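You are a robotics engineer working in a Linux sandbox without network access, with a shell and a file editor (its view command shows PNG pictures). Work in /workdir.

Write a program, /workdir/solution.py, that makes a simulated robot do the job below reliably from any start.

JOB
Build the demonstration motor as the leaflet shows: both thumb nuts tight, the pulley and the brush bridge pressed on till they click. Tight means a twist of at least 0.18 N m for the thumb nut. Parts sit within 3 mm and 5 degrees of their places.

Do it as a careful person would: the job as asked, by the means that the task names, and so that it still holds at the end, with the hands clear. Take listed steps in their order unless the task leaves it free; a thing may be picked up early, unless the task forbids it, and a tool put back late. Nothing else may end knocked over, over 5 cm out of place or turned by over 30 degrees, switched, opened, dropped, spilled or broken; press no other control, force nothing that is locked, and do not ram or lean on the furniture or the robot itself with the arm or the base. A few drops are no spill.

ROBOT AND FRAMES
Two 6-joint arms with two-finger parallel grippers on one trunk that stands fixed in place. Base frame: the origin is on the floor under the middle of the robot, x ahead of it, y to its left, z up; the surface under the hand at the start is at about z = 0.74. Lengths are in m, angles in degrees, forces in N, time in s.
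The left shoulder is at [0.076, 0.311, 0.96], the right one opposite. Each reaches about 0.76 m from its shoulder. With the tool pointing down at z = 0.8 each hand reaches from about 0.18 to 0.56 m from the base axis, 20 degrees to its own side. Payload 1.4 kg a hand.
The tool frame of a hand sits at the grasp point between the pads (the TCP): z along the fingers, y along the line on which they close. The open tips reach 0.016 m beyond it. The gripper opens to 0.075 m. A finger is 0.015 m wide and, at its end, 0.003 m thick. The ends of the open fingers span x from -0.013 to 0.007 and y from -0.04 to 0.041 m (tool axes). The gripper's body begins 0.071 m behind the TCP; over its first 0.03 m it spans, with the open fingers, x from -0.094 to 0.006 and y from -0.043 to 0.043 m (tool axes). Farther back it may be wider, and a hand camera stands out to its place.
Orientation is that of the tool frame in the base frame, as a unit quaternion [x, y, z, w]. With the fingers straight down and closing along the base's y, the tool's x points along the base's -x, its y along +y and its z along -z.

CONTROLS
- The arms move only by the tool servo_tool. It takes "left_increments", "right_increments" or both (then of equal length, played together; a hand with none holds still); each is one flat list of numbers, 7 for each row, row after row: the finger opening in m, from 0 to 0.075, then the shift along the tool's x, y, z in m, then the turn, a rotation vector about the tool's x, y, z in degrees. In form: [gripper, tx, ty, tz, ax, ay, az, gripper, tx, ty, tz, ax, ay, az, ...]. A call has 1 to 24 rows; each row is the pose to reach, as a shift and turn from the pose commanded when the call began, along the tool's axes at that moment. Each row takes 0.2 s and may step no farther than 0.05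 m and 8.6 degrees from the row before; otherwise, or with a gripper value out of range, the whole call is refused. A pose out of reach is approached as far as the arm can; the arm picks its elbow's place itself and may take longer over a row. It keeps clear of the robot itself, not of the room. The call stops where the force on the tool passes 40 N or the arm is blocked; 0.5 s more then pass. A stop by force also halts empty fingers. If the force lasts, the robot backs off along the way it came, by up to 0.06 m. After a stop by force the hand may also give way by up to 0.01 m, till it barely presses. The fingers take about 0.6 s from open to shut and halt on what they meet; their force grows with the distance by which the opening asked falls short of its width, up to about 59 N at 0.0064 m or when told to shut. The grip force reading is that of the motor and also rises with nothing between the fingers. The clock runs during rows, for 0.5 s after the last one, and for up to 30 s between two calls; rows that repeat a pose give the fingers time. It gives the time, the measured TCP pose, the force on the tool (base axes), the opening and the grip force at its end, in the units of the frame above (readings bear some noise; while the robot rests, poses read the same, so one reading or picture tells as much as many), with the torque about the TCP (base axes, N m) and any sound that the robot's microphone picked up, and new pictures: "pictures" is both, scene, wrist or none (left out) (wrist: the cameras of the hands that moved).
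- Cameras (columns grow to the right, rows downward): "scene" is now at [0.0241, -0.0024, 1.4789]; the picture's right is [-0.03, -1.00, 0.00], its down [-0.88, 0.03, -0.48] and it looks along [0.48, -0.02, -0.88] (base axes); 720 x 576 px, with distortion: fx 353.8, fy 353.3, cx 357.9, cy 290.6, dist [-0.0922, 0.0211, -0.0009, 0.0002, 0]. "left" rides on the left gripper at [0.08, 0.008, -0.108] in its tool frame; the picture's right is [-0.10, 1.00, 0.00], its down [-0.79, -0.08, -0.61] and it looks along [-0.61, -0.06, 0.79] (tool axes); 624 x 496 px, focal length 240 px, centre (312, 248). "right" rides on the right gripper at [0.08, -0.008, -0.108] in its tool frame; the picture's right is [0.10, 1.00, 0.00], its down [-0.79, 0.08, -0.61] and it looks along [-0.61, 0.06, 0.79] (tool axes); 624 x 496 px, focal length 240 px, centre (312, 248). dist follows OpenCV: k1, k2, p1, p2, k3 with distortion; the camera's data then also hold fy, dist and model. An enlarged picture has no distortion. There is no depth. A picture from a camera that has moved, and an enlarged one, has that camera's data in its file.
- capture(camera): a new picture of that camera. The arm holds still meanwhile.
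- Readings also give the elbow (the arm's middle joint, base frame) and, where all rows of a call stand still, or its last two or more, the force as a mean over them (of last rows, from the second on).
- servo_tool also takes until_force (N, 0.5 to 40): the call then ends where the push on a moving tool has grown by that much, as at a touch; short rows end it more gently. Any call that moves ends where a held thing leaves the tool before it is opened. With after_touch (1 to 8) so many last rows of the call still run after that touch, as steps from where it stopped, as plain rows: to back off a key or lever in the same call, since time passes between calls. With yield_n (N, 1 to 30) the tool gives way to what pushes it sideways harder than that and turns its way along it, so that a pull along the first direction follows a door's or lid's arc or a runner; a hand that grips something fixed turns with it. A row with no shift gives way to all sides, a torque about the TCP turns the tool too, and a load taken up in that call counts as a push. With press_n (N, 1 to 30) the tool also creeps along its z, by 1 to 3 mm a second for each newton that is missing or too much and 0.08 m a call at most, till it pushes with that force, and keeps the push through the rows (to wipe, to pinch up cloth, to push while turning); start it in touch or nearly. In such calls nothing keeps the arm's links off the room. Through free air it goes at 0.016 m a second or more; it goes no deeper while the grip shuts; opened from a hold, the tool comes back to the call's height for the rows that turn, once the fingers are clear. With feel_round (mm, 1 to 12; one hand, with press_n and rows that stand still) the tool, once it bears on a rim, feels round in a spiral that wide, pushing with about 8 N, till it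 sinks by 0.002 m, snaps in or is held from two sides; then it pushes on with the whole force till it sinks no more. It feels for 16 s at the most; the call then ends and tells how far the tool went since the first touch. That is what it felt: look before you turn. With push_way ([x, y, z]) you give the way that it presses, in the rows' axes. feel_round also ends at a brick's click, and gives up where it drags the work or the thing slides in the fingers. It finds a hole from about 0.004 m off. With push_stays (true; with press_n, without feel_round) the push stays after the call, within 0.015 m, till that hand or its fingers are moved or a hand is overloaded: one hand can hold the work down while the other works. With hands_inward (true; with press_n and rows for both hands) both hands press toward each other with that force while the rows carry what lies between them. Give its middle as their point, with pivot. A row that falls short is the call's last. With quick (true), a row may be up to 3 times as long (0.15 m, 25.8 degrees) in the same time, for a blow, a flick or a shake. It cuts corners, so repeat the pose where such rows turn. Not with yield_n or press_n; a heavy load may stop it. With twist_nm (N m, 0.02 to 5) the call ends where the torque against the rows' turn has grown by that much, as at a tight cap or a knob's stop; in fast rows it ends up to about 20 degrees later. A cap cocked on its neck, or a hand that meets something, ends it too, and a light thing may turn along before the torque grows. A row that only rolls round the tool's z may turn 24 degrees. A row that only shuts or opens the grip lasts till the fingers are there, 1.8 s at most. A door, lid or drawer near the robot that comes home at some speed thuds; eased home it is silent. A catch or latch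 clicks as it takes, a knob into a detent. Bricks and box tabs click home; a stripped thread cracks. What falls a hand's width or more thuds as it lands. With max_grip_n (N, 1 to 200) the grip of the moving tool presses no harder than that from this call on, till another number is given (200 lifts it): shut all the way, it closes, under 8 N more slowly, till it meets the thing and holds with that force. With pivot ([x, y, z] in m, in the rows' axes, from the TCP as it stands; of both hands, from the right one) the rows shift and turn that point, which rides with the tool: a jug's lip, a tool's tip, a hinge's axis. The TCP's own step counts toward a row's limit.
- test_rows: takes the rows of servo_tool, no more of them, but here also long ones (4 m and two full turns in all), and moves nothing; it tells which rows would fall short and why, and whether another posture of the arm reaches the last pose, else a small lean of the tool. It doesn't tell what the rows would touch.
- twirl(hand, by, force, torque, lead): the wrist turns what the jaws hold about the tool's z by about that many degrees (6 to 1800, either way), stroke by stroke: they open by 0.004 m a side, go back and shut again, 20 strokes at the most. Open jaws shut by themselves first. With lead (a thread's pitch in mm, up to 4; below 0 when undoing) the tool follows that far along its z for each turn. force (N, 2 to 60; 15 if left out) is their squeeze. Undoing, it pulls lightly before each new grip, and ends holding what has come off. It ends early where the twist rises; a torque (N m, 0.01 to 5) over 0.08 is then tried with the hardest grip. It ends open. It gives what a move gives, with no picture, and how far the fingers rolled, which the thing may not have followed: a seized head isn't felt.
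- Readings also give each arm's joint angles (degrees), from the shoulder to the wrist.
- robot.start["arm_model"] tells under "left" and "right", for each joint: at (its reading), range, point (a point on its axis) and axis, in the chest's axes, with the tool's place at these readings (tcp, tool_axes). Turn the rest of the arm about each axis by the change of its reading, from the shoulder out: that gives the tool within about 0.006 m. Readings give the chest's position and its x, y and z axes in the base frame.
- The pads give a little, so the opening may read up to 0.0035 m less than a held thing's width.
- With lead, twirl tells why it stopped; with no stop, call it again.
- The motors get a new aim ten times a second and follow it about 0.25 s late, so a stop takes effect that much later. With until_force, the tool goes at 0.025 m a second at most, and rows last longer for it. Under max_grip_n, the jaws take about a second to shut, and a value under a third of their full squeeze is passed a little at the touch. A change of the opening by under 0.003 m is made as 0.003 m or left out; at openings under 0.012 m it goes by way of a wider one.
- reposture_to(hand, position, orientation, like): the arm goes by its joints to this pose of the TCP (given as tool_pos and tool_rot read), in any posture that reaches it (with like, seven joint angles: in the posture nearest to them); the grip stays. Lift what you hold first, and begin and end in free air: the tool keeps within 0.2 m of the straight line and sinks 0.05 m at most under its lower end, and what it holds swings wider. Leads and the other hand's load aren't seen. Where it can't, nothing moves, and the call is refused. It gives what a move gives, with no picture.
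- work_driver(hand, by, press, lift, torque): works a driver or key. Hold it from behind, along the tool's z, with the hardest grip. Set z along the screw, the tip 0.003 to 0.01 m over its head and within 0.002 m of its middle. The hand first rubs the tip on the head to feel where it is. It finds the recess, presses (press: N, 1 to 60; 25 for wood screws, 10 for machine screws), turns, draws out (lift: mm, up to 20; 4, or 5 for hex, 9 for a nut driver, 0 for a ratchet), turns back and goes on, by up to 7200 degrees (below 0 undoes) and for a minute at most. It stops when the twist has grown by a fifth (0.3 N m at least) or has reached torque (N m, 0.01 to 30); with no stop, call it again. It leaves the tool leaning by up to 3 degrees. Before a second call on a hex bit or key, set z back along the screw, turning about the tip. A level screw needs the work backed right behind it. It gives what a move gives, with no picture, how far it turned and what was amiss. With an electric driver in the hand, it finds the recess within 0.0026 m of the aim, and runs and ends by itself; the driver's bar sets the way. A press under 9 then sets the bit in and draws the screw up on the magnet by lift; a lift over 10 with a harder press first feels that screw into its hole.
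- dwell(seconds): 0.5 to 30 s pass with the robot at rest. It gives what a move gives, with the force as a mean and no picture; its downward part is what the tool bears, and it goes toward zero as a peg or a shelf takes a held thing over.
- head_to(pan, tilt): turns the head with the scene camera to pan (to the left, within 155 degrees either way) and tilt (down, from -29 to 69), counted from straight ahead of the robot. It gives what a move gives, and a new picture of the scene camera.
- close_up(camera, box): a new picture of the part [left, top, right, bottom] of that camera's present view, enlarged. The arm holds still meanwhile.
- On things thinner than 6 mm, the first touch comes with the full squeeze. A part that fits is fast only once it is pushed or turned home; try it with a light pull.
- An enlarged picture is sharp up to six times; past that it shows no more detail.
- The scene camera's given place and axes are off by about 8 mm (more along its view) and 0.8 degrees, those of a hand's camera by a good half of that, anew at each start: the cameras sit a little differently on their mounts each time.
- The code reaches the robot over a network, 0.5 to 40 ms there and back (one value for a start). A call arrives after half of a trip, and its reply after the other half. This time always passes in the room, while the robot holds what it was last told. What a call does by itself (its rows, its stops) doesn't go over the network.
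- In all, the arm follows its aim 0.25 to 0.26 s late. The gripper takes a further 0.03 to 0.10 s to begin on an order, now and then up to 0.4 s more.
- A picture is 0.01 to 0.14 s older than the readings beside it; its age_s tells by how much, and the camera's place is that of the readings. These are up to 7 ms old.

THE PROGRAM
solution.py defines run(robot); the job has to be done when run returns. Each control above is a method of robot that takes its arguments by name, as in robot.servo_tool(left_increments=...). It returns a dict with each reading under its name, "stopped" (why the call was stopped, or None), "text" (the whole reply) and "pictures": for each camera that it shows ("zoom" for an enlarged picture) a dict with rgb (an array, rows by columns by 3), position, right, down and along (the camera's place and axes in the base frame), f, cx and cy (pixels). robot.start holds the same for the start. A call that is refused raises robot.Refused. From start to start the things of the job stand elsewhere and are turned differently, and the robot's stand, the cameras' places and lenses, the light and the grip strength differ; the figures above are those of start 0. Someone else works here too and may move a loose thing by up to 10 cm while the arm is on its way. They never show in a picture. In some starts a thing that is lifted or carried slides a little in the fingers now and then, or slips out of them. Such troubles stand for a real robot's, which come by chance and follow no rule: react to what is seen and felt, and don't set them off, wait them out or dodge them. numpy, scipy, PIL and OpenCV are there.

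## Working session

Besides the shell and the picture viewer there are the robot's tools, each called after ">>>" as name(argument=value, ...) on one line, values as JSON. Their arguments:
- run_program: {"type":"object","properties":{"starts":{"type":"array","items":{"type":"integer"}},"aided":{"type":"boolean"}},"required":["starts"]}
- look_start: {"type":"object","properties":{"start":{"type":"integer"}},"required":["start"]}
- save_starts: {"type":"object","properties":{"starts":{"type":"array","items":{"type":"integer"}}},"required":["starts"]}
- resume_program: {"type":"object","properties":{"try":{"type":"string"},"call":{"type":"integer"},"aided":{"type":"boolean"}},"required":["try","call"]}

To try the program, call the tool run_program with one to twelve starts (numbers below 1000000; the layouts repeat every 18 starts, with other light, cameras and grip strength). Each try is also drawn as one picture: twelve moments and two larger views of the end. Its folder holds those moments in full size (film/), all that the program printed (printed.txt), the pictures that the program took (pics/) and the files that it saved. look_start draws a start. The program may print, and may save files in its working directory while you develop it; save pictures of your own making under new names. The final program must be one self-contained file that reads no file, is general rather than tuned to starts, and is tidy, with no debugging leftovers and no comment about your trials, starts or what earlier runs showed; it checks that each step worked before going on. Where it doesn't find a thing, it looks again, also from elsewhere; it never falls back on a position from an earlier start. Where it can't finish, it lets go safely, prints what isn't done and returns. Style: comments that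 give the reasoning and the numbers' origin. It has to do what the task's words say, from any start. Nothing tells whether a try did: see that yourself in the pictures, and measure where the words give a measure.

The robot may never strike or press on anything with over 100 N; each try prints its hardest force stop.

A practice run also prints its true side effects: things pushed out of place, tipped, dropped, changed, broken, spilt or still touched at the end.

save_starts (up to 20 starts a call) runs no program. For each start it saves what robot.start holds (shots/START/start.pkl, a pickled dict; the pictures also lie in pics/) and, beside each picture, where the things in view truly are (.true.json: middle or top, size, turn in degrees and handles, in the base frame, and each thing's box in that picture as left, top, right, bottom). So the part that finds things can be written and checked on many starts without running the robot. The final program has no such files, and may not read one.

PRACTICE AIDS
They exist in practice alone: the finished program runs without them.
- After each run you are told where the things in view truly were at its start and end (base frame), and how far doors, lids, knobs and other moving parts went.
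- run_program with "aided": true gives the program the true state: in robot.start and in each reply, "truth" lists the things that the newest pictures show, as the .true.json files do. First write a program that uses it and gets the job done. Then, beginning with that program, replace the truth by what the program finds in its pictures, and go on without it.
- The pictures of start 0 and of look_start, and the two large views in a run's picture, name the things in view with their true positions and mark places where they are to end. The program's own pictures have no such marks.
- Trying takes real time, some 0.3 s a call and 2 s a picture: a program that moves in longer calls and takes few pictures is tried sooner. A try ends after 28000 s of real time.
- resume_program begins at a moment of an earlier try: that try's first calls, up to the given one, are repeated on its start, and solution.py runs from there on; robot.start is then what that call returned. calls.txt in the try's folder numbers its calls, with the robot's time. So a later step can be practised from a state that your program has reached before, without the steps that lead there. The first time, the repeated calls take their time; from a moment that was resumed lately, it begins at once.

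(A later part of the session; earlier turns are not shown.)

```bash
cd /workdir; cat src/d_vision.py
```

```text
# ---------------------------------------------------------------- fitting shapes to pictures

def camera_of(picture):
    u, _, vt = np.linalg.svd(np.array([picture['right'], picture['down'], picture['along']]).T)
    return pose(picture['position'], u @ vt)


class View:
    """An undistorted picture with its camera's pose."""

    def __init__(self, picture, T=None, white=None):
        self.picture, self.rgb, self.white = picture, np.asarray(picture['rgb']), white
        self.f, self.c = picture['f'], np.array([picture['cx'], picture['cy']]) - 0.5
        self.T = camera_of(picture) if T is None else T
        self.eye = self.T[:3, 3]
        self.size = np.array(self.rgb.shape[1::-1])
        self.blurred = {}

    def project(self, P):
        X = (np.asarray(P) - self.eye) @ self.T[:3, :3]
        return self.c + self.f * X[..., :2] / np.maximum(X[..., 2:], 1e-4)

    def ray(self, uv):
        uv = np.asarray(uv, float)
        return np.concatenate([(uv - self.c) / self.f, np.ones_like(uv[..., :1])], -1) @ self.T[:3, :3].T

    def on_level(self, uv, z):
        d = self.ray(uv)
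        return self.eye + d * (z - self.eye[2]) / d[..., 2:]

    def inside(self, uv, border=4):
        return np.all((uv > border) & (uv < self.size - 1 - border), axis=-1)

    def around(self, P, half, grain):
        """The picture within half (m) of a point, redrawn at grain (m) to the pixel."""
        zoom = (P - self.eye) @ self.T[:3, 2] / (self.f * grain)
        n = int(2 * half / grain)
        shift = n / 2 - zoom * self.project(P)
        source = self.rgb if zoom > 0.75 else self.smooth(0.4 / zoom)
        rgb = cv2.warpAffine(source, np.c_[zoom * np.eye(2), shift], (n, n), borderMode=cv2.BORDER_REPLICATE)
        cx, cy = zoom * self.c + shift + 0.5
        return View({'rgb': rgb, 'f': self.f * zoom, 'cx': cx, 'cy': cy}, self.T, self.white)

    def tones(self):
        if 'tones' not in self.blurred:
            self.blurred['tones'] = tones(self.smooth(1), np.float32(self.white))
        return self.blurred['tones']

    def smooth(self, sigma):
        sigma = round(sigma * 2) / 2
        if sigma not in self.blurred:
            self.blurred[sigma] = cv2.GaussianBlur(self.rgb.astype(np.float32), (0, 0), sigma)
        return self.blurred[sigma]


def outline(shape, T, eye):
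    """Points and directions (base frame) of the edges that face the eye, and their indices."""
    to_eye = apply(inv(T), eye) - shape.P
    to_eye /= np.linalg.norm(to_eye, axis=1, keepdims=True)
    a, b = (shape.N1 * to_eye).sum(1), (shape.N2 * to_eye).sum(1)
    keep = np.flatnonzero(np.where(shape.sharp, np.maximum(a, b) > 0.06, a * b < 0))
    P, D, both = shape.P[keep], shape.D[keep], shape.N1[keep] + shape.N2[keep]
    # A rounded edge shows where the sight line grazes it, or else at the middle of its arc.
    graze = np.cross(D, to_eye[keep])
    graze *= np.sign((graze * both).sum(1, keepdims=True))
    out = np.where((a * b < 0)[keep, None], graze, both)
    P = P + shape.bevel[keep, None] * (out / (np.linalg.norm(out, axis=1, keepdims=True) + 1e-9) - both)
    return apply(T, P), D @ T[:3, :3].T, keep


def normals(view, P, D):
    uv = view.project(P)
    t = view.project(P + 1e-4 * D) - uv
    t /= np.linalg.norm(t, axis=-1, keepdims=True) + 1e-12
    return uv, np.stack([-t[..., 1], t[..., 0]], -1)


def in_sight(shape, T, view, others=()):
    """The edge points that the picture can show: places, pixels, normals and indices."""
    P, D, index = outline(shape, T, view.eye)
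    uv, n = normals(view, P, D)
    ok = view.inside(uv)
    ok[ok] = ~hidden(view.eye, apply(T, shape.P[index[ok]]), [(shape, T), *others])
    return P[ok], uv[ok], n[ok], index[ok]


def steps_across(view, uv, n, reach):
    """Up to three steps in tone along each normal: their offsets (px) and how sure each is."""
    pitch = max(1.0, reach / 12)
    s = np.arange(-int(reach / pitch) - 2, int(reach / pitch) + 3) * pitch
    t = np.c_[n[:, 1], -n[:, 0]]
    image, profile = view.smooth(max(1.0, 0.7 * pitch)), 0
    for k in (-3, -1, 1, 3):
        grid = (uv[:, None] + s[:, None] * n[:, None] + k * math.sqrt(pitch) * t[:, None]).astype(np.float32)
        profile = profile + cv2.remap(image, grid, None, cv2.INTER_LINEAR, borderMode=cv2.BORDER_REPLICATE) / 4
    g = np.linalg.norm(profile[:, 2:] - profile[:, :-2], axis=2) / 2
    left, mid, right = g[:, :-2], g[:, 1:-1], g[:, 2:]
    peak = np.where((mid > left) & (mid >= right), mid, 0)
    where = s[2:-2] + pitch * 0.5 * (left - right) / np.minimum(left - 2 * mid + right, -1e-9) * (peak > 0)
    peak = peak / (profile[:, 2:-2].mean(2) + 24)       # as contrast, so dim light changes nothing
    best = np.argsort(-peak, axis=1)[:, :3]
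    peak = np.take_along_axis(peak, best, 1)
    return np.take_along_axis(where, best, 1), peak ** 3 / (peak ** 3 + 0.028 ** 3)


class Fit:
    """A fitted pose; support is the share of the edge points in sight that found a step."""

    def __init__(self, T, support=0.0, count=0, info=None):
        self.T, self.support, self.count, self.info = T, support, count, info


def fit(shape, T, views, others=(), reach=0.004, prior=None, stop=0.7):
    """Moves the pose till the shape's edges lie on steps in the pictures, from a wide search
    (reach, m) down to a narrow one. others: (shape, pose) pairs that may hide it.
    prior: (pose, 6 standard deviations: m along, then degrees about the base's axes)."""
    middle = shape.corners.mean(0)
    T0, spread = prior or (T, (0.02, 0.02, 0.02, 20, 20, 20))
    stiff = 1 / (np.array(spread) * np.r_[1, 1, 1, [np.pi / 180] * 3]) ** 2
    scale = [v.f / max(np.linalg.norm(apply(T, middle) - v.eye), 0.05) for v in views]
    width, last = reach, False
    while not last:
        last = width * max(scale) <= 4.5 * stop
        seen = []
        for view, px in zip(views, scale):
            P, uv, n, _ = in_sight(shape, T, view, others)
            if len(P) > 3:
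                r = max(width * px, 3.0)
                seen.append((view, apply(inv(T), P), uv, n, *steps_across(view, uv, n, r), r))
        if not seen:
            return Fit(T)
        for shrink in (0.5, 0.4, 0.3, 0.25):
            c = apply(T, middle)
            H = np.diag(stiff)
            g = stiff * np.r_[apply(T0, middle) - c, rotvec(T0[:3, :3] @ T[:3, :3].T)]
            found = count = 0
            for view, local, uv, n, offset, sure, r in seen:
                P = apply(T, local)
                X = (P - view.eye) @ view.T[:3, :3]
                miss = offset - ((view.project(P) - uv) * n).sum(1, keepdims=True)
                sigma = max(r * shrink, stop)
                w = sure * np.exp(-0.5 * (miss / sigma) ** 2)
                w /= w.sum(1, keepdims=True) + 0.15
                d = (np.c_[n, -(n * X[:, :2]).sum(1) / X[:, 2]] * (view.f / X[:, 2:])) @ view.T[:3, :3].T
                J = np.c_[d, np.cross(P - c, d)]
                # Neighbouring points err together, so each counts as a fraction of a measurement.
                H += 0.2 / sigma ** 2 * (J.T * w.sum(1)) @ J
                g += 0.2 / sigma ** 2 * J.T @ (w * miss).sum(1)
                found += (sure * np.exp(-0.5 * (miss / (2 * stop)) ** 2)).max(1).sum()
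                count += len(P)
            x = np.linalg.solve(H, g)
            T = pose(c + x[:3], turn(x[3:])) @ pose(-c) @ T
        width *= 0.55
    return Fit(T, found / count, count, H)


def edge_maps(view):
    """For each of 8 directions, how surely a step across it lies within a pixel or two."""
    image = view.smooth(0.5)
    gx, gy = (cv2.Sobel(image, -1, i, 1 - i, scale=1 / 8) / (image.mean(2, keepdims=True) + 24) for i in (1, 0))
    a, b = (gx * gx - gy * gy).sum(2), (2 * gx * gy).sum(2)
    maps = []
    for t in np.arange(8) * np.pi / 4:
        g = np.maximum(a * math.cos(t) + b * math.sin(t) - 0.6 * np.hypot(a, b), 0) / 0.4
        maps.append(cv2.GaussianBlur(cv2.dilate(g / (g + 0.05 ** 2), np.ones((2, 2))), (0, 0), 0.9))
    return np.array(maps, np.float32)


def tones(rgb, white):
    """Logarithms of red over green, of blue over green and of brightness, all against the white
    of the base's plate, so that the light's colour and strength drop out."""
    A = np.log((rgb / white + 0.03) / 1.03)
    return A[..., 0] - A[..., 1], A[..., 2] - A[..., 1], A.max(-1)


def covered(view, things):
    """The pixels that the solids of these (shape, pose) pairs cover."""
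    mask = np.zeros(view.size[::-1], np.uint8)
    for shape, T in things:
        for _, corners in shape.solids:
            uv = np.clip(view.project(apply(T, corners)), -9000, 9000)
            cv2.fillConvexPoly(mask, cv2.convexHull(np.rint(uv).astype(np.int32)), 1)
    return mask


def search(kind, attitudes, view, centre, reach, others=(), keep=4):
    """The likeliest poses of a thing whose middle shows within reach (m) of centre. Every
    attitude is slid over the picture and scored by the steps under its edges and the colour
    within it; what the others hide counts neither way."""
    shape, grain = kind.shape, max(0.0008, kind.radius / 50)
    n = int(reach / grain / 2) + 1
    v = view.around(centre, 1.4 * kind.radius + (2 * n + 4) * grain, grain)
    painted = kind.paint(*v.tones()).astype(np.float32)
    maps = np.concatenate([edge_maps(v), cv2.GaussianBlur(painted, (0, 0), 1)[None]])
    maps[:, (covered(v, others) > 0) & (painted == 0)] = 0.3
    slides = np.lib.stride_tricks.sliding_window_view(maps, (4 * n + 1, 4 * n + 1), axis=(1, 2))[..., ::2, ::2]

    def cells(P):
        uv = v.project(centre + (P - kind.middle) @ attitudes.transpose(0, 2, 1))
        return uv, np.clip(np.rint(uv - 2 * n).astype(int), 0, slides.shape[1] - 1)
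    some = np.random.default_rng(0).permutation(len(shape.P))[:max(160, 100000 // len(attitudes))]
    to_eye = unit(v.eye - centre) @ attitudes
    a, b = to_eye @ shape.N1[some].T, to_eye @ shape.N2[some].T
    shown = np.where(shape.sharp[some], np.maximum(a, b) > 0.1, a * b < 0)
    weight = np.where(a * b < 0, 1.0, 0.5).astype(np.float32)      # outlines show better than folds
    uv, cell = cells(shape.P[some])
    t = cells(shape.P[some] + 1e-4 * shape.D[some])[0] - uv
    way = np.rint(np.arctan2(t[..., 0], -t[..., 1]) * 8 / np.pi).astype(int) % 8
    within = cells(shape.filling[:25])[1]
    found = []
    for i in range(len(attitudes)):
        k = shown[i] & shape.exposed(to_eye[i])[some]
        score = weight[i, k] @ slides[way[i, k], cell[i, k, 1], cell[i, k, 0]].reshape(-1, (2 * n + 1) ** 2)
        score *= 0.3 + slides[8, within[i, :, 1], within[i, :, 0]].sum(0).ravel() / 25
        row, col = divmod(score.argmax(), 2 * n + 1)
        found.append((score.max() / (weight[i, k].sum() + 1) ** 0.8, i, 2 * (col - n), 2 * (row - n)))
    poses = []
    for _, i, du, dv in sorted(found, reverse=True)[:40 * keep]:
        T = pose(v.on_level(v.project(centre) + (du, dv), centre[2]), attitudes[i]) @ pose(-kind.middle)
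        if all(apart(kind, T, other) > 0.25 * kind.radius for other in poses):
            poses.append(T)
            if len(poses) == keep:
                break
    return poses


def apart(kind, A, B):
    """How far (m) two poses of a part lie apart, not counting the turns that don't show."""
    if kind.round:
        ends = kind.middle + np.outer((-1, 1), UP) * kind.radius
        a, b = apply(A, ends), apply(B, ends)
        return min(np.linalg.norm(a - c, axis=1).max() for c in (b, b[::-1])[:1 + kind.flips])
    a = apply(A, kind.shape.corners)
    return min(np.linalg.norm(a - apply(B @ S, kind.shape.corners), axis=1).max()
               for S in twins(kind)[:1 if kind is BASE else 4])


def twins(kind):
    """The half turns after which a part looks as before."""
    axes = 'zxy' if kind.flips else 'z'
    return [np.eye(4)] + [pose(kind.middle) @ rot(axis, 180) @ pose(-kind.middle) for axis in axes]
```

```bash
cd /workdir; cat src/e_world.py
```

```text
# ---------------------------------------------------------------- what lies on the table

class Thing:
    """A thing with its pose; T is None while it isn't known where it is. on_base: its pose in the
    base's frame, if it is on there. seat: the place that it has been put in. top: the way that its
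    upper face pointed when it was last seen or let go of."""

    def __init__(self, kind):
        self.kind, self.T, self.on_base, self.seat = kind, None, None, None
        self.held, self.fastened, self.top = False, False, UP

    @property
    def middle(self):
        return apply(self.T, self.kind.middle)

    @property
    def body(self):
        return self.kind.shape, self.T


def top_view(views, grain=0.0012):
    """Pictures from one eye, joined as if that camera looked straight down on the table."""
    eye = views[0].eye
    size = (int(1.4 / grain), int(0.7 / grain))         # y from 0.65 to -0.75, x from 0.82 to 0.12
    f = (eye[2] - TABLE) / grain
    top = View({'rgb': np.zeros((*size[::-1], 3), np.uint8), 'f': f, 'cx': (0.65 - eye[1]) / grain, 'cy': (0.82 - eye[0]) / grain},
               pose(eye, np.array([(0, -1, 0), (-1, 0, 0), (0, 0, -1)]).T), views[0].white)
    rays = top.ray(np.dstack(np.meshgrid(np.arange(size[0]), np.arange(size[1]))))
    best = np.full(size[::-1], -1e9)
    for view in views:
        uv = view.project(eye + rays).astype(np.float32)
        inner = np.minimum(uv, view.size - 1 - uv).min(2)
        use = (inner > best) & (inner > 0)
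        top.rgb[use], best[use] = cv2.remap(view.rgb, uv, None, cv2.INTER_CUBIC)[use], inner[use]
    return top


def polygon(mask):
    return cv2.approxPolyDP(cv2.convexHull(cv2.findNonZero(mask.astype(np.uint8))), 4, True)[:, 0]


def lies_flat(kind, T, within=3.0):
    up = np.abs(T[2, :3])
    return (max(up[2], math.hypot(up[0], up[1])) if kind.round else up.max()) > math.cos(math.radians(within))


class World:
    def __init__(self):
        self.base = Thing(BASE)
        # Tall things come first, since they may hide the low ones.
        self.parts = [Thing(k) for k in (ARMATURE, RED, BLUE, POST, POST, BRIDGE, PULLEY, BAR, BAR, NUT, NUT)]
        self.table, self.walls, self.boards, self.cradle, self.leaflet = None, [], [], None, None
        self.extra = []                                 # the hand, while its camera's picture is searched

    def bodies(self, but=()):
        things = [t.body for t in [self.base, *self.parts] if t.T is not None and not t.held and t not in but]
        return things + [b for b in (self.cradle, self.leaflet) if b] + self.extra

    def put(self, part, T):
        if part.kind in (BAR, PULLEY) and T[:3, 2] @ (part.top + 0.3 * UP) < 0:      # their faces look alike
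            T = T @ twins(part.kind)[2]
        part.T, part.top = T, T[:3, 2]
        if part.kind is ARMATURE and self.cradle is None and abs(T[2, 3] - BOARD - 0.030) < 0.002:
            along = unit(T[:3, 2] * (1, 1, 0))
            self.cradle = CRADLE, pose(T[:3, 3], np.array([-UP, np.cross(along, -UP), along]).T)

    def room(self, body, but=(), far=0.03, graze=0.0):
        """The least gap (m), up to far, between a (shape, pose) pair and everything else. The
        table and the boards count as graze lower, since a fingertip may brush them."""
        P = apply(body[1], body[0].corners)
        low, high = P.min(0) - far, P.max(0) + far
        least = min(far, P[:, 2].min() - TABLE + graze, *(-(P[:, :2] @ wall[:2] + wall[2]).max() for wall in self.walls))
        for other in self.bodies(but) + [(shape, shifted(T, -graze * UP)) for shape, T in self.boards]:
            Q = apply(other[1], other[0].corners)
            if np.all(Q.max(0) > low) and np.all(Q.min(0) < high):
                least = min(least, clearance(body, other, far))
        return least

    def move_base(self, T):
        self.base.T = pose((*T[:2, 3], PLATE)) @ rot('z', yaw_of(T))
        for part in self.parts:
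            if part.on_base is not None:
                part.T = self.base.T @ part.on_base

    def ground(self, P, plate=True):
        """The height of the table, a board or the base's plate under these points."""
        z = np.full(len(P), TABLE)
        slabs = [(shape.corners.max(0), T, BOARD) for shape, T in self.boards]
        if plate and self.base.T is not None:
            slabs.append((BASE.high, self.base.T, PLATE))
        for half, T, height in slabs:
            z[np.all(np.abs(apply(inv(T), P)[:, :2]) < half[:2], axis=1)] = height
        return z

    def rested(self, kind, T, eye):
        """The pose, moved along the line of sight till the thing rests on what is under it: one
        picture tells a thing's direction well, but its distance badly."""
        for _ in range(2):
            P, ray = apply(T, kind.shape.P), apply(T, kind.middle) - eye
            # Points within 2 mm of a board's edge may as well lie beside it.
            under = np.min([self.ground(P + d) for d in np.c_[circle(0.002, 4), np.zeros(4)]], axis=0)
            lift = (under - P[:, 2]).max()
            if kind is ARMATURE and abs(T[2, 2]) < 0.05 and under.max() == BOARD:
                lift = BOARD + 0.030 - T[2, 3]          # its axis in the cradle
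            T = shifted(T, ray * lift / ray[2])
        return T

    def propped(self, thing, T):
        """Whether a board's edge or another thing is near enough to hold this one at a slant."""
        P = apply(T, thing.kind.shape.P[::3])
        under = [self.ground(P + d) for d in np.c_[circle(0.003, 4), np.zeros(4)]]
        return np.ptp(under) > 0 or any(depth_in(shape, apply(inv(S), P)).max() > -0.004 for shape, S in self.bodies([thing]))

    def refine(self, thing, T, view, reach=0.004, others=None):
        """Fits a thing that rests on the table. Only a hand's camera is near enough to tell its height."""
        kind, others = thing.kind, self.bodies([thing]) if others is None else others
        close = np.linalg.norm(view.eye - T[:3, 3]) < 0.45
        for again in (False, True):
            if kind is not BASE and not (close and again):
                T = self.rested(kind, T, view.eye)
            found = fit(kind.shape, T, [view], others, reach, (T, (0.01, 0.01, 0.02 if kind is BASE else 0.005 if close else 0.002, 10, 10, 10)))
            T, reach = found.T, 0.002
            if found.support < 0.4 - 0.15 * close:
                break
        found = self.judge(kind, right_way_up(kind, found, view, others), view, others)
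        if kind is not BASE and not close:
            found.T = self.rested(kind, found.T, view.eye)
        if not lies_flat(kind, T):
            found.support *= 0.97 if self.propped(thing, self.rested(kind, found.T, view.eye)) else 0.85
        return found

    @staticmethod
    def judge(kind, found, view, others):
        """Lowers a fit's support where little of the thing is in sight or its colour is wrong."""
        P = apply(found.T, kind.shape.filling)
        uv = view.project(P)
        seen = view.inside(uv) & ~hidden(view.eye, P, others)
        colour = view.smooth(1)[tuple(uv[seen].astype(int).T[::-1])]
        share = kind.paint(*tones(colour, view.white)).mean() if seen.any() else 0.0
        close = np.linalg.norm(view.eye - found.T[:3, 3]) < 0.45    # from near by, gloss and the hand's shade change colours
        found.support *= min(1.0, (0.8 if close else 0.6) + share) * min(1.0, 0.4 + 1.5 * seen.mean())
        if kind is BASE:                                # red and blue on the right sides?
            uv = view.project(apply(found.T, [[(x * MM, k * (POCKET_Y + y) * MM, 0.011) for x in range(-10, 36, 5) for y in (-12, 12)]
                                              for k in (-1, 1)]))
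            uv = np.clip(uv, 0, view.size - 1).astype(int)
            r, b, _ = tones(view.smooth(1)[uv[..., 1], uv[..., 0]], view.white)
            found.support *= 1.0 if (r - b)[0].mean() > (r - b)[1].mean() + 0.3 else 0.5
        return found

    def near(self, thing, view, centre, reach):
        """The best fit within reach of centre: lying flat, if that fits well, else in any attitude."""
        kind, others, best = thing.kind, self.bodies([thing]), Fit(None, -1)
        flat = np.abs(kind.attitudes[:, 2]).max(1) > 0.999
        for attitudes in (kind.attitudes[flat], kind.attitudes[~flat]):
            if len(attitudes) and best.support < 0.87:
                for T in search(kind, attitudes, view, centre, reach, others):
                    best = max(best, self.refine(thing, T, view, 0.003 + 0.04 * kind.radius, others), key=lambda f: f.support)
        return best

    def find(self, thing, view, tries=4):
        """The best fit of a thing at the largest patches of its colour that nothing else explains."""
        kind = thing.kind
        height = PLATE + BASE.middle[2] if kind is BASE else BOARD + 0.5 * np.median(kind.size)
        px = view.f / np.linalg.norm(view.on_level(view.size / 2, height) - view.eye)
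        # A part may lie on the base's plate, so only what stands on the plate is left out.
        known = [(shape, T) for shape, T in self.bodies([thing]) if shape is not BASE.shape or kind in (RED, BLUE, BAR)]
        free = self.table_mask(view, height) * (1 - cv2.dilate(covered(view, known), np.ones((3, 3))))

        def density(paint, width):
            patch = cv2.morphologyEx(paint(*view.tones()) * free, cv2.MORPH_OPEN, np.ones((max(2, int(width * px)),) * 2))
            return cv2.stackBlur(patch.astype(np.float32), (int(min(np.median(kind.size), 0.09) * px) * 2 + 1,) * 2)
        weight = density(kind.paint, 0.004)
        if kind is BASE:                                # white, with some red and some blue near
            weight *= np.minimum(1, 40 * np.sqrt(np.abs(density(RED.paint, 0) * density(BLUE.paint, 0))))
        best = Fit(None)
        for _ in range(tries):
            _, most, _, uv = cv2.minMaxLoc(weight)
            if most < 0.08 or best.support > GOOD_FIT:
                break
            found = self.near(thing, view, view.on_level(uv, height), 0.006 + 0.4 * kind.radius)
            best = max(best, found, key=lambda f: f.support)
            cv2.circle(weight, uv, int(0.9 * kind.radius * px), 0, -1)
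        return best

    def on_table(self, P, margin=0.0):
        return (P[..., :2] @ self.table[:, :2].T + self.table[:, 2]).max(-1) < -margin

    def table_mask(self, view, height):
        uv = np.dstack(np.meshgrid(*(np.arange(0, n, 4) + 1.5 for n in view.size)))
        mask = self.on_table(view.on_level(uv, height), 0.003) & (view.ray(uv)[..., 2] < 0)
        return cv2.resize(mask.astype(np.uint8), tuple(view.size), interpolation=cv2.INTER_NEAREST)

    def find_table(self, top):
        mask = cv2.morphologyEx(is_table(*top.tones()).astype(np.uint8), cv2.MORPH_OPEN, np.ones((7, 7)))
        _, labels, stats, _ = cv2.connectedComponentsWithStats(mask)
        large = np.flatnonzero(stats[1:, 4] > 0.1 * stats[1:, 4].max()) + 1
        self.table = ConvexHull(top.on_level(polygon(np.isin(labels, large)), TABLE)[:, :2]).equations
        self.walls = self.table[self.table[:, 0] > -0.5]    # one may stand at any edge but the robot's

    def find_leaflet(self, top):
        """The leaflet is the white sheet that runs out of the far side of the top view."""
        self.leaflet = None
        mask = BASE.paint(*top.tones()) & (cv2.dilate(covered(top, self.bodies()), np.ones((7, 7))) == 0)
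        mask &= self.table_mask(top, TABLE) > 0
        mask = cv2.morphologyEx(cv2.morphologyEx(mask.astype(np.uint8), cv2.MORPH_OPEN, np.ones((3, 3))), cv2.MORPH_CLOSE, np.ones((5, 5)))
        _, labels, stats, _ = cv2.connectedComponentsWithStats(mask)
        far = [i for i in range(1, len(stats)) if stats[i, 1] < 12 and stats[i, 4] > 500]
        if far:
            hull = top.on_level(polygon(np.isin(labels, far)), TABLE)
            a, b = max(zip(hull, np.roll(hull, 1, 0)), key=lambda ab: abs(ab[0][1] - ab[1][1]) * (ab[0][0] + ab[1][0] < 2 * hull[:, 0].max() - 0.01))
            sheet = Shape(20)                           # 0.42 m wide, 0.265 m tall, leaning back
            sheet.box(-4, 190, -218, 218, 0, 2)
            sheet.solid([(x, y, z) for y in (-218, 218) for x, z in ((-4, 0), (190, 0), (50, 270), (130, 270))])
            self.leaflet = sheet.done(), pose((a + b) / 2) @ rot('z', wrap(math.degrees(math.atan2(*(b - a)[1::-1])) + 90, 180))

    def find_boards(self, top):
        tone = top.tones()
        plate = cv2.dilate(covered(top, [b for b in (self.base.body, self.leaflet) if b]), np.ones((7, 7)))
        self.boards = []
        for paint in (is_green_board, is_cream_board):
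            mask = cv2.morphologyEx((paint(*tone) & (plate == 0)).astype(np.uint8), cv2.MORPH_OPEN, np.ones((5, 5)))
            count, labels, stats, middles = cv2.connectedComponentsWithStats(mask)
            patches = [i for i in range(1, count) if stats[i, 4] > 300 and self.on_table(top.on_level(middles[i], BOARD))]
            if patches:
                main = max(patches, key=lambda i: stats[i, 4])
                pieces = [i for i in patches if np.linalg.norm(middles[i] - middles[main]) < 150]
                P = top.on_level(np.argwhere(np.isin(labels, pieces))[:, ::-1], BOARD)[:, :2]
                middle, (a, b), angle = cv2.minAreaRect((P / MM).astype(np.float32))
                slab = Shape(10)
                slab.box(-a / 2 - 1.5, a / 2 + 1.5, -b / 2 - 1.5, b / 2 + 1.5, 0, 6)     # blur trims the patch
                self.boards.append((slab.done(), pose((middle[0] * MM, middle[1] * MM, TABLE)) @ rot('z', angle)))


GOOD_FIT, FAIR_FIT = 0.78, 0.6      # right fits find 0.8 to 0.95 of their edges, wrong ones under 0.6


def right_way_up(kind, found, view, others):
    """A post's top has the brass of the bearing, and a magnet's letter stands nearer its top."""
    if kind is POST:
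        spots = [(x, y, z) for x in (-9, 9) for y in (-5, 0, 5) for z in (46.5 if y == 0 else 50,)]
        spots += [(x, y, 53.5) for x in (-6, 0, 6) for y in (-5, 5)]
        def mark(r, b, v): return np.clip(-b, 0, 1)
    elif kind in (RED, BLUE):
        spots = [(x, y, z) for x in range(-10, 11, 2) for y in (-10, 10) for z in range(46, 59, 2)]
        def mark(r, b, v): return np.clip(1 - 2 * np.hypot(r, b), 0, 1)
    else:
        return found
    marks = []
    for T in (found.T, found.T @ pose(kind.middle) @ rot('x', 180) @ pose(-kind.middle)):
        P = apply(T, np.array(spots) * MM)
        uv = view.project(P)
        seen = view.inside(uv) & ~hidden(view.eye, P, [(kind.shape, T), *others], 0.0012)
        colour = view.smooth(1)[tuple(np.rint(uv[seen]).astype(int).T[::-1])]
        marks.append((mark(*tones(colour, view.white)).mean() if seen.any() else 0.12 * (kind is POST), T))
    if marks[1][0] > marks[0][0] + 0.03:
        found.T = marks[1][1]
    return found


def plate_white(view, T):
    """The plate's colour, from spots of it that nothing stands on."""
    uv = view.project(apply(T, [(x * MM, y * MM, 0) for x in range(-115, 116, 10) for y in (-58, -40, 40, 58) if abs(x - 12) > 40]))
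    uv = uv[view.inside(uv)].astype(int)
    colours = view.smooth(1)[uv[:, 1], uv[:, 0]]
    return np.median(colours[colours.min(1) >= np.median(colours.min(1))], axis=0)


def rough_white(view):
    """The brightest twelfth of the middle of a top view is plate and cream board."""
    h, w = view.rgb.shape[:2]
    colours = view.rgb[h // 4:3 * h // 4:3, w // 4:4 * w // 5:3].reshape(-1, 3).astype(np.float32)
    return np.median(colours[colours.min(1) > np.percentile(colours.min(1), 92)], axis=0)


def levelling(T, eye):
    """The correction of a camera's pose that puts the base, as it saw it, flat on the table."""
    tilt = pose(eye, level(T[:3, 2])) @ pose(-eye)
    return shifted(tilt, (0, 0, PLATE - (tilt @ T)[2, 3]))
```

```bash
cd /workdir; cat src/f_arm.py
```

```text
# ---------------------------------------------------------------- the arms
# The numbers below were measured by comparing the readings with what the hand cameras saw.

GIVE = np.array([0, 0.089, 0.056, 0.5, 0.55, 0])        # degrees that each joint bends per N m
BAND = np.array([0.2, 0.62, 0.35, 0.3, 0.33, 0.27])     # degrees by which friction holds it back
BIAS = np.array([0, 0.05, -0.35, 0.05, 0, 0])           # degrees by which its aim must lead in any case
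STIFF = np.array([80, 80, 80, 10, 10, 10])              # N m that each motor pulls per radian off its aim
# What differs from start to start: six joint offsets (degrees), the shift of the scene camera's
# frame against the arm's (mm), and the hand camera's shift (mm) and turn (degrees) on its mount.
ERRORS = np.r_[0.5, -0.9, 0, 0, 0, 0, [0] * 9]
ERROR_SPREAD = np.r_[1.3, 0.7, 0.9, 3, 2.5, 3, 10, 10, 4, [3.5] * 3, [0.5] * 3]
MOUNT = {hand: pose((0.0797, 0.0078 * k, -0.1086)) @ rot('z', 90 + 5.6 * k) @ rot('x', -37.75) for hand, k in SIDE.items()}
OPEN = 0.075
PADS = np.array([0, 0, 0.008])                          # the middle of the fingertips' pads


class Trouble(Exception):
    """A step didn't go as planned."""


def joint_axes(frames):
    """A point on each joint's axis, and its direction."""
    shoulder, elbow, pitch, wrist, _ = frames
    return (np.array([apply(shoulder, (-SHOULDER_R, 0, 0))] + [T[:3, 3] for T in (shoulder, elbow, pitch, wrist, wrist)]),
            np.array([UP, shoulder[:3, 1], elbow[:3, 1], pitch[:3, 1], -wrist[:3, 0], -wrist[:3, 2]]))


def jacobian(hand, q, point=(0, 0, 0)):
    """How a point of the tool shifts (m) and turns (radians) for a radian of each joint."""
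    frames = links(hand, q)
    places, axes = joint_axes(frames)
    return np.vstack([np.cross(axes, apply(frames[-1], point) - places).T, axes.T])


def sag(hand, q):
    """How far the joints bend under the arm's own weight, taken as five point masses (kg)."""
    shoulder, elbow, pitch, wrist, tcp = frames = links(hand, q)
    masses = np.array([apply(shoulder, (0, 0, 0.13)), apply(elbow, (0.13, 0, 0.05)), apply(pitch, (0, 0, -0.05)),
                       wrist[:3, 3], apply(tcp, (-0.03, 0, -0.1))])
    places, axes = joint_axes(frames)
    borne = 9.81 * np.triu(np.tile([1.2, 1.0, 0.4, 0.3, 0.8], (6, 1)), -1)
    lever = borne @ masses - borne.sum(1, keepdims=True) * places
    return GIVE * (lever[:, 0] * axes[:, 1] - lever[:, 1] * axes[:, 0])


def small_pose(x):
    return pose(x[:3] * MM, turn(np.radians(x[3:])))


def eased(n):
    t = np.arange(1, n + 1) / n
    return 0.3 * t + 0.7 * t * t * (3 - 2 * t)


class Arm:
    """One arm. Its poses are true ones, in the frame of the scene camera; its joint angles are
    those that the motors read."""

    def __init__(self, robot, hand):
        self.robot, self.hand, self.errors = robot, hand, ERRORS.copy()
        self.opening, self.load, self.grasp = OPEN, None, None      # grasp: the load's pose in the tool
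        self.hold, self.white, self.walls = None, None, []
        self.bias, self.clicked, self.unsure = BIAS, False, False
        self.take(robot.start)
        self.command, self.strained = self.q.copy(), np.zeros(6)

    def take(self, reply):
        self.reply = reply
        read = pose(reply[self.hand + '_tool_pos'], Rotation.from_quat(reply[self.hand + '_tool_rot']).as_matrix())
        q, finer = joints_read(self.hand, reply), ik(self.hand, read)
        self.q = finer if np.abs(finer - q).max() < 0.5 else q
        self.width = reply[self.hand + '_grip_width']
        self.force = np.array(reply.get(self.hand + '_mean force', reply[self.hand + '_ft_force']))
        self.torque = np.array(reply[self.hand + '_torque'])
        heard = ' '.join(line for line in reply.get('text', '').splitlines() if line.startswith('heard'))
        self.clicked = (self.clicked or 'snap' in heard or 'click' in heard) and 'pop' not in heard

    def lose_load(self):
        self.load.T, self.load.held, self.load = None, False, None

    # ---- where the hand truly is

    def pose_at(self, q, errors=None, bent=None):
        errors = self.errors if errors is None else errors
        T = fk(self.hand, q + errors[:6] + (sag(self.hand, q) if bent is None else bent))
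        return shifted(T, self.offset(errors))

    def offset(self, errors):
        """The joint offsets move the TCP least near this working posture."""
        key = errors[:9].tobytes()
        if getattr(self, 'offset_of', None) != key:
            q = ik(self.hand, pose((0.38, 0.3 * SIDE[self.hand], 0.8)) @ DOWN)
            self.offset_of = key
            self.shift = (fk(self.hand, q) - fk(self.hand, q + errors[:6] + sag(self.hand, q)))[:3, 3] + errors[6:9] * MM
        return self.shift

    def joints_for(self, T):
        q = ik(self.hand, shifted(T, -self.offset(self.errors))) - self.errors[:6]
        return q - sag(self.hand, q)

    def leeway(self, T, q):
        """The degrees left to the joints' limits. Every 1.25 mm that the arm keeps from the robot's
        stand and the walls, beyond the first 12, count as one."""
        return np.minimum(slack(q), 800 * (berth(self.hand, T, q, self.walls) - 0.012))

    def spare(self, T):
        """The leeway at this pose, or at each of many."""
        return self.leeway(T, ik(self.hand, shifted(T, -self.offset(self.errors))) - self.errors[:6])

    def reaches(self, T, spare=2.0):
        return self.spare(T) > spare

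    @property
    def T(self):
        return self.pose_at(self.q)

    @property
    def mount(self):
        return MOUNT[self.hand] @ small_pose(self.errors[9:])

    def shape(self, opening=None, camera=True):
        return make_hand(round((self.width if opening is None else opening) / MM) / 2, camera)

    def calibrate(self, sightings, fingers):
        """Fits the errors to sightings, each (joints, a thing's pose in the camera's frame, its
        pose on the table), and to the fit of the fingers in the camera's frame."""
        bends = [sag(self.hand, q) for q, _, _ in sightings]

        def misses(x):
            mount, out = MOUNT[self.hand] @ small_pose(x[9:]), [(x - ERRORS) / ERROR_SPREAD]
            for (q, seen, true), bent in zip(sightings, bends):
                T = self.pose_at(q, x, bent) @ mount @ seen
                out += [(T[:3, 3] - true[:3, 3]) / 0.0008, np.degrees(rotvec(T @ inv(true))) / 0.3]
            if fingers is not None:
                T = mount @ fingers
                out += [T[:3, 3] / 0.0003, np.degrees(rotvec(T)) / 0.5]
            return np.concatenate(out)
        self.errors = least_squares(misses, self.errors, loss='soft_l1', f_scale=2, x_scale=ERROR_SPREAD).x
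        return misses(self.errors)[len(ERRORS):]

    # ---- pictures

    def look(self, P=None, half=0.05, white=None):
        """A picture of the hand's camera: all of it, or enlarged to half (m) round a point."""
        camera = self.T @ self.mount
        if P is not None:
            X = apply(inv(camera), P)
            u, w = (312, 248) + 240 * X[:2] / max(X[2], 0.03), max(42, 240 * half / max(X[2], 0.03))
            if w < 220:
                u = np.clip(u, (1.26 * w, w), (624 - 1.26 * w, 496 - w))
                box = [int(v) for v in (u[0] - 1.26 * w, u[1] - w, u[0] + 1.26 * w, u[1] + w)]
                return View(self.robot.close_up(camera=self.hand, box=box)['pictures']['zoom'], camera, white)
        return View(self.robot.capture(camera=self.hand)['pictures'][self.hand], camera, white)

    # ---- moving

    def strain(self, q, push=(0, 0, 0), bear=1.0):
        """How far the command must lead for the hand to bear that share of its load's weight and
        to push with a force (N) and perhaps a torque (N m) at the pads, in the base's axes."""
        torques = np.r_[push, 0, 0, 0][:6] @ jacobian(self.hand, q, PADS)
        if self.load:
            torques += 9.81 * self.load.kind.mass * bear * jacobian(self.hand, q, apply(self.grasp, self.load.kind.middle))[2]
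        return np.degrees(torques / STIFF)

    def commands(self, path, push, bear):
        """The command for each joint vector of a path: it leads by what friction takes away."""
        at, way, out = self.q, np.zeros(6), []
        aim = np.clip(self.command - self.strained, at + self.bias - BAND, at + self.bias + BAND)
        fading = self.strained - self.strain(at, push, bear)
        for i, q in enumerate(path):
            moves = np.abs(q - at) > 0.06
            way = np.where(moves, np.sign(q - at), way)
            aim, at = np.where(moves, q + self.bias + way * BAND, aim), np.where(moves, q, at)
            self.strained = self.strain(q, push, bear) + fading * max(0.0, 1 - (i + 1) / min(3, len(path)))
            out.append(aim + self.strained)
        return out, way

    def send(self, commands, **how):
        """Plays joint commands as rows, split where a step would be longer than a row may be.
        Returns why the arm was stopped, if it was."""
        steps, last, longer = [], self.command, 3 if how.get('quick') else 1
        for q in np.clip(commands, Q_LOW + (0, 0, FOREARM_BEND + 2, 0, 0, 0), Q_HIGH):
            d, a = gap(fk(self.hand, last), fk(self.hand, q))
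            n = 1 + int(max(d / 0.044, a / 7.6) / longer)
            steps += [last + (q - last) * (i + 1) / n for i in range(n)]
            last = q
        for i in range(0, len(steps), 24):
            back, rows = inv(fk(self.hand, self.command)), []
            for q in steps[i:i + 24]:
                D = back @ fk(self.hand, q)
                rows += [self.opening, *D[:3, 3], *np.degrees(rotvec(D))]
            self.take(self.robot.servo_tool(**{self.hand + '_increments': [float(v) for v in rows]}, **how))
            self.command, stopped = steps[i:i + 24][-1], self.reply['stopped']
            if stopped:
                log('STOPPED', self.hand, stopped)
                self.command, self.strained, self.unsure = self.q.copy(), np.zeros(6), True
                if self.load and 'left the tool' in stopped:
                    self.lose_load()
                return stopped

    def restate(self):
        """Rows count from the robot's aim, which it changes unasked when it is stopped or keeps
        clear of itself. In free air, a change of posture to where the arm is sets that aim anew."""
        T, q0 = fk(self.hand, self.command), self.q
        try:
            self.take(self.robot.reposture_to(hand=self.hand, position=T[:3, 3].tolist(), like=self.reply[self.hand + '_joint angles'],
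                                              orientation=Rotation.from_matrix(T[:3, :3]).as_quat().tolist()))
            self.unsure = False
        except self.robot.Refused as e:
            log('RESTATE REFUSED', self.hand, e)
            self.unsure = True
        if np.abs(self.q - q0).max() > 0.7: log('RESTATE', self.hand, (self.q - q0).round(1), (self.q - self.command).round(1), self.reply['stopped'])
        if self.load and 'left the tool' in (self.reply['stopped'] or ''):
            self.lose_load()
            raise Trouble('the load slipped out of the %s hand' % self.hand)

    def follow(self, path, learn=False, push=(0, 0, 0), bear=1.0):
        """Runs along joint vectors. learn: the way ends in free air, so what it falls short by
        tells how far the commands must lead on a way that goes on like it."""
        if np.min(slack(np.array(path))) < min(-4, slack(self.q) - 2):
            raise Trouble('the way leaves the %s arm\'s reach' % self.hand)
        commands, way = self.commands(path, push, bear)
        stopped = self.send(commands + commands[-1:])
        if stopped:
            raise Trouble('the %s arm was stopped: %s' % (self.hand, stopped))
        if learn:
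            self.bias = np.clip(self.bias + 0.5 * np.abs(way) * np.clip(path[-1] - self.q, -0.5, 0.5), BIAS - 0.8, BIAS + 0.8)

    def swing(self, q0, q1):
        A, B = fk(self.hand, q0), fk(self.hand, q1)
        n = 1 + int(max(gap(A, B)[0] / 0.028, np.abs(q1 - q0).max() / 5))
        return [q0 + (q1 - q0) * t for t in eased(n)]

    def move(self, T, speed=0.06, **how):
        """Goes straight to a pose, at about this speed (m/s)."""
        start = self.T
        d, a = gap(start, T)
        self.follow([self.joints_for(blend(start, T, t)) for t in eased(max(2, 1 + int(max(d, a * 0.003) / (0.2 * speed))))], **how)

    def approach(self, T, out, *distances):
        """Comes toward a pose against the direction out, by steps. Each joint then keeps its way
        and its friction, so that the last step lands within about half a millimetre."""
        for d in distances:
            self.move(shifted(T, d * out), learn=True)

    def steer(self, T, point, out, least=0.0):
        """How far (m) a point of the tool lies beside its line through T along out, and the change
        of the joints that brings it there, by at least so much, and turns the tool right about that
        line. It falls mostly to the wrist, whose friction is the smallest."""
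        u, v, _ = level(out)
        S, now = np.array([np.r_[u, 0, 0, 0], np.r_[v, 0, 0, 0], np.r_[0, 0, 0, out]]), self.T
        J = S @ jacobian(self.hand, self.q, point)
        miss = S @ np.r_[apply(T, point) - apply(now, point), rotvec(T @ inv(now))]
        beside = math.hypot(*miss[:2])
        miss[:2] *= max(1.0, least / (beside + 1e-6))
        return beside, np.degrees((J / STIFF).T @ np.linalg.solve(J / STIFF @ J.T, miss))

    def wiggle(self, change, point, out, force, torque, easing):
        """Changes its command, and meanwhile eases its push by so much (N), lets a sideways force (N)
        circle once at a point of the tool and a torque (N m) swing about the direction out."""
        J, centre = jacobian(self.hand, self.q, point), self.command + change
        u, v, _ = level(out)
        wrenches = [np.r_[force * (math.cos(a) * u + math.sin(a) * v) + easing * math.sin(a / 3) * out, torque * math.sin(1.5 * a) * out]
                    for a in np.arange(1, 12) * np.pi / 4]
        if self.send([centre + np.degrees(w @ J / STIFF) for w in wrenches] + [centre]):
            raise Trouble('the %s arm was stopped' % self.hand)

    def grip(self, opening, force=200):
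        self.opening = opening
        self.send([self.command], max_grip_n=force)
        return self.width
```

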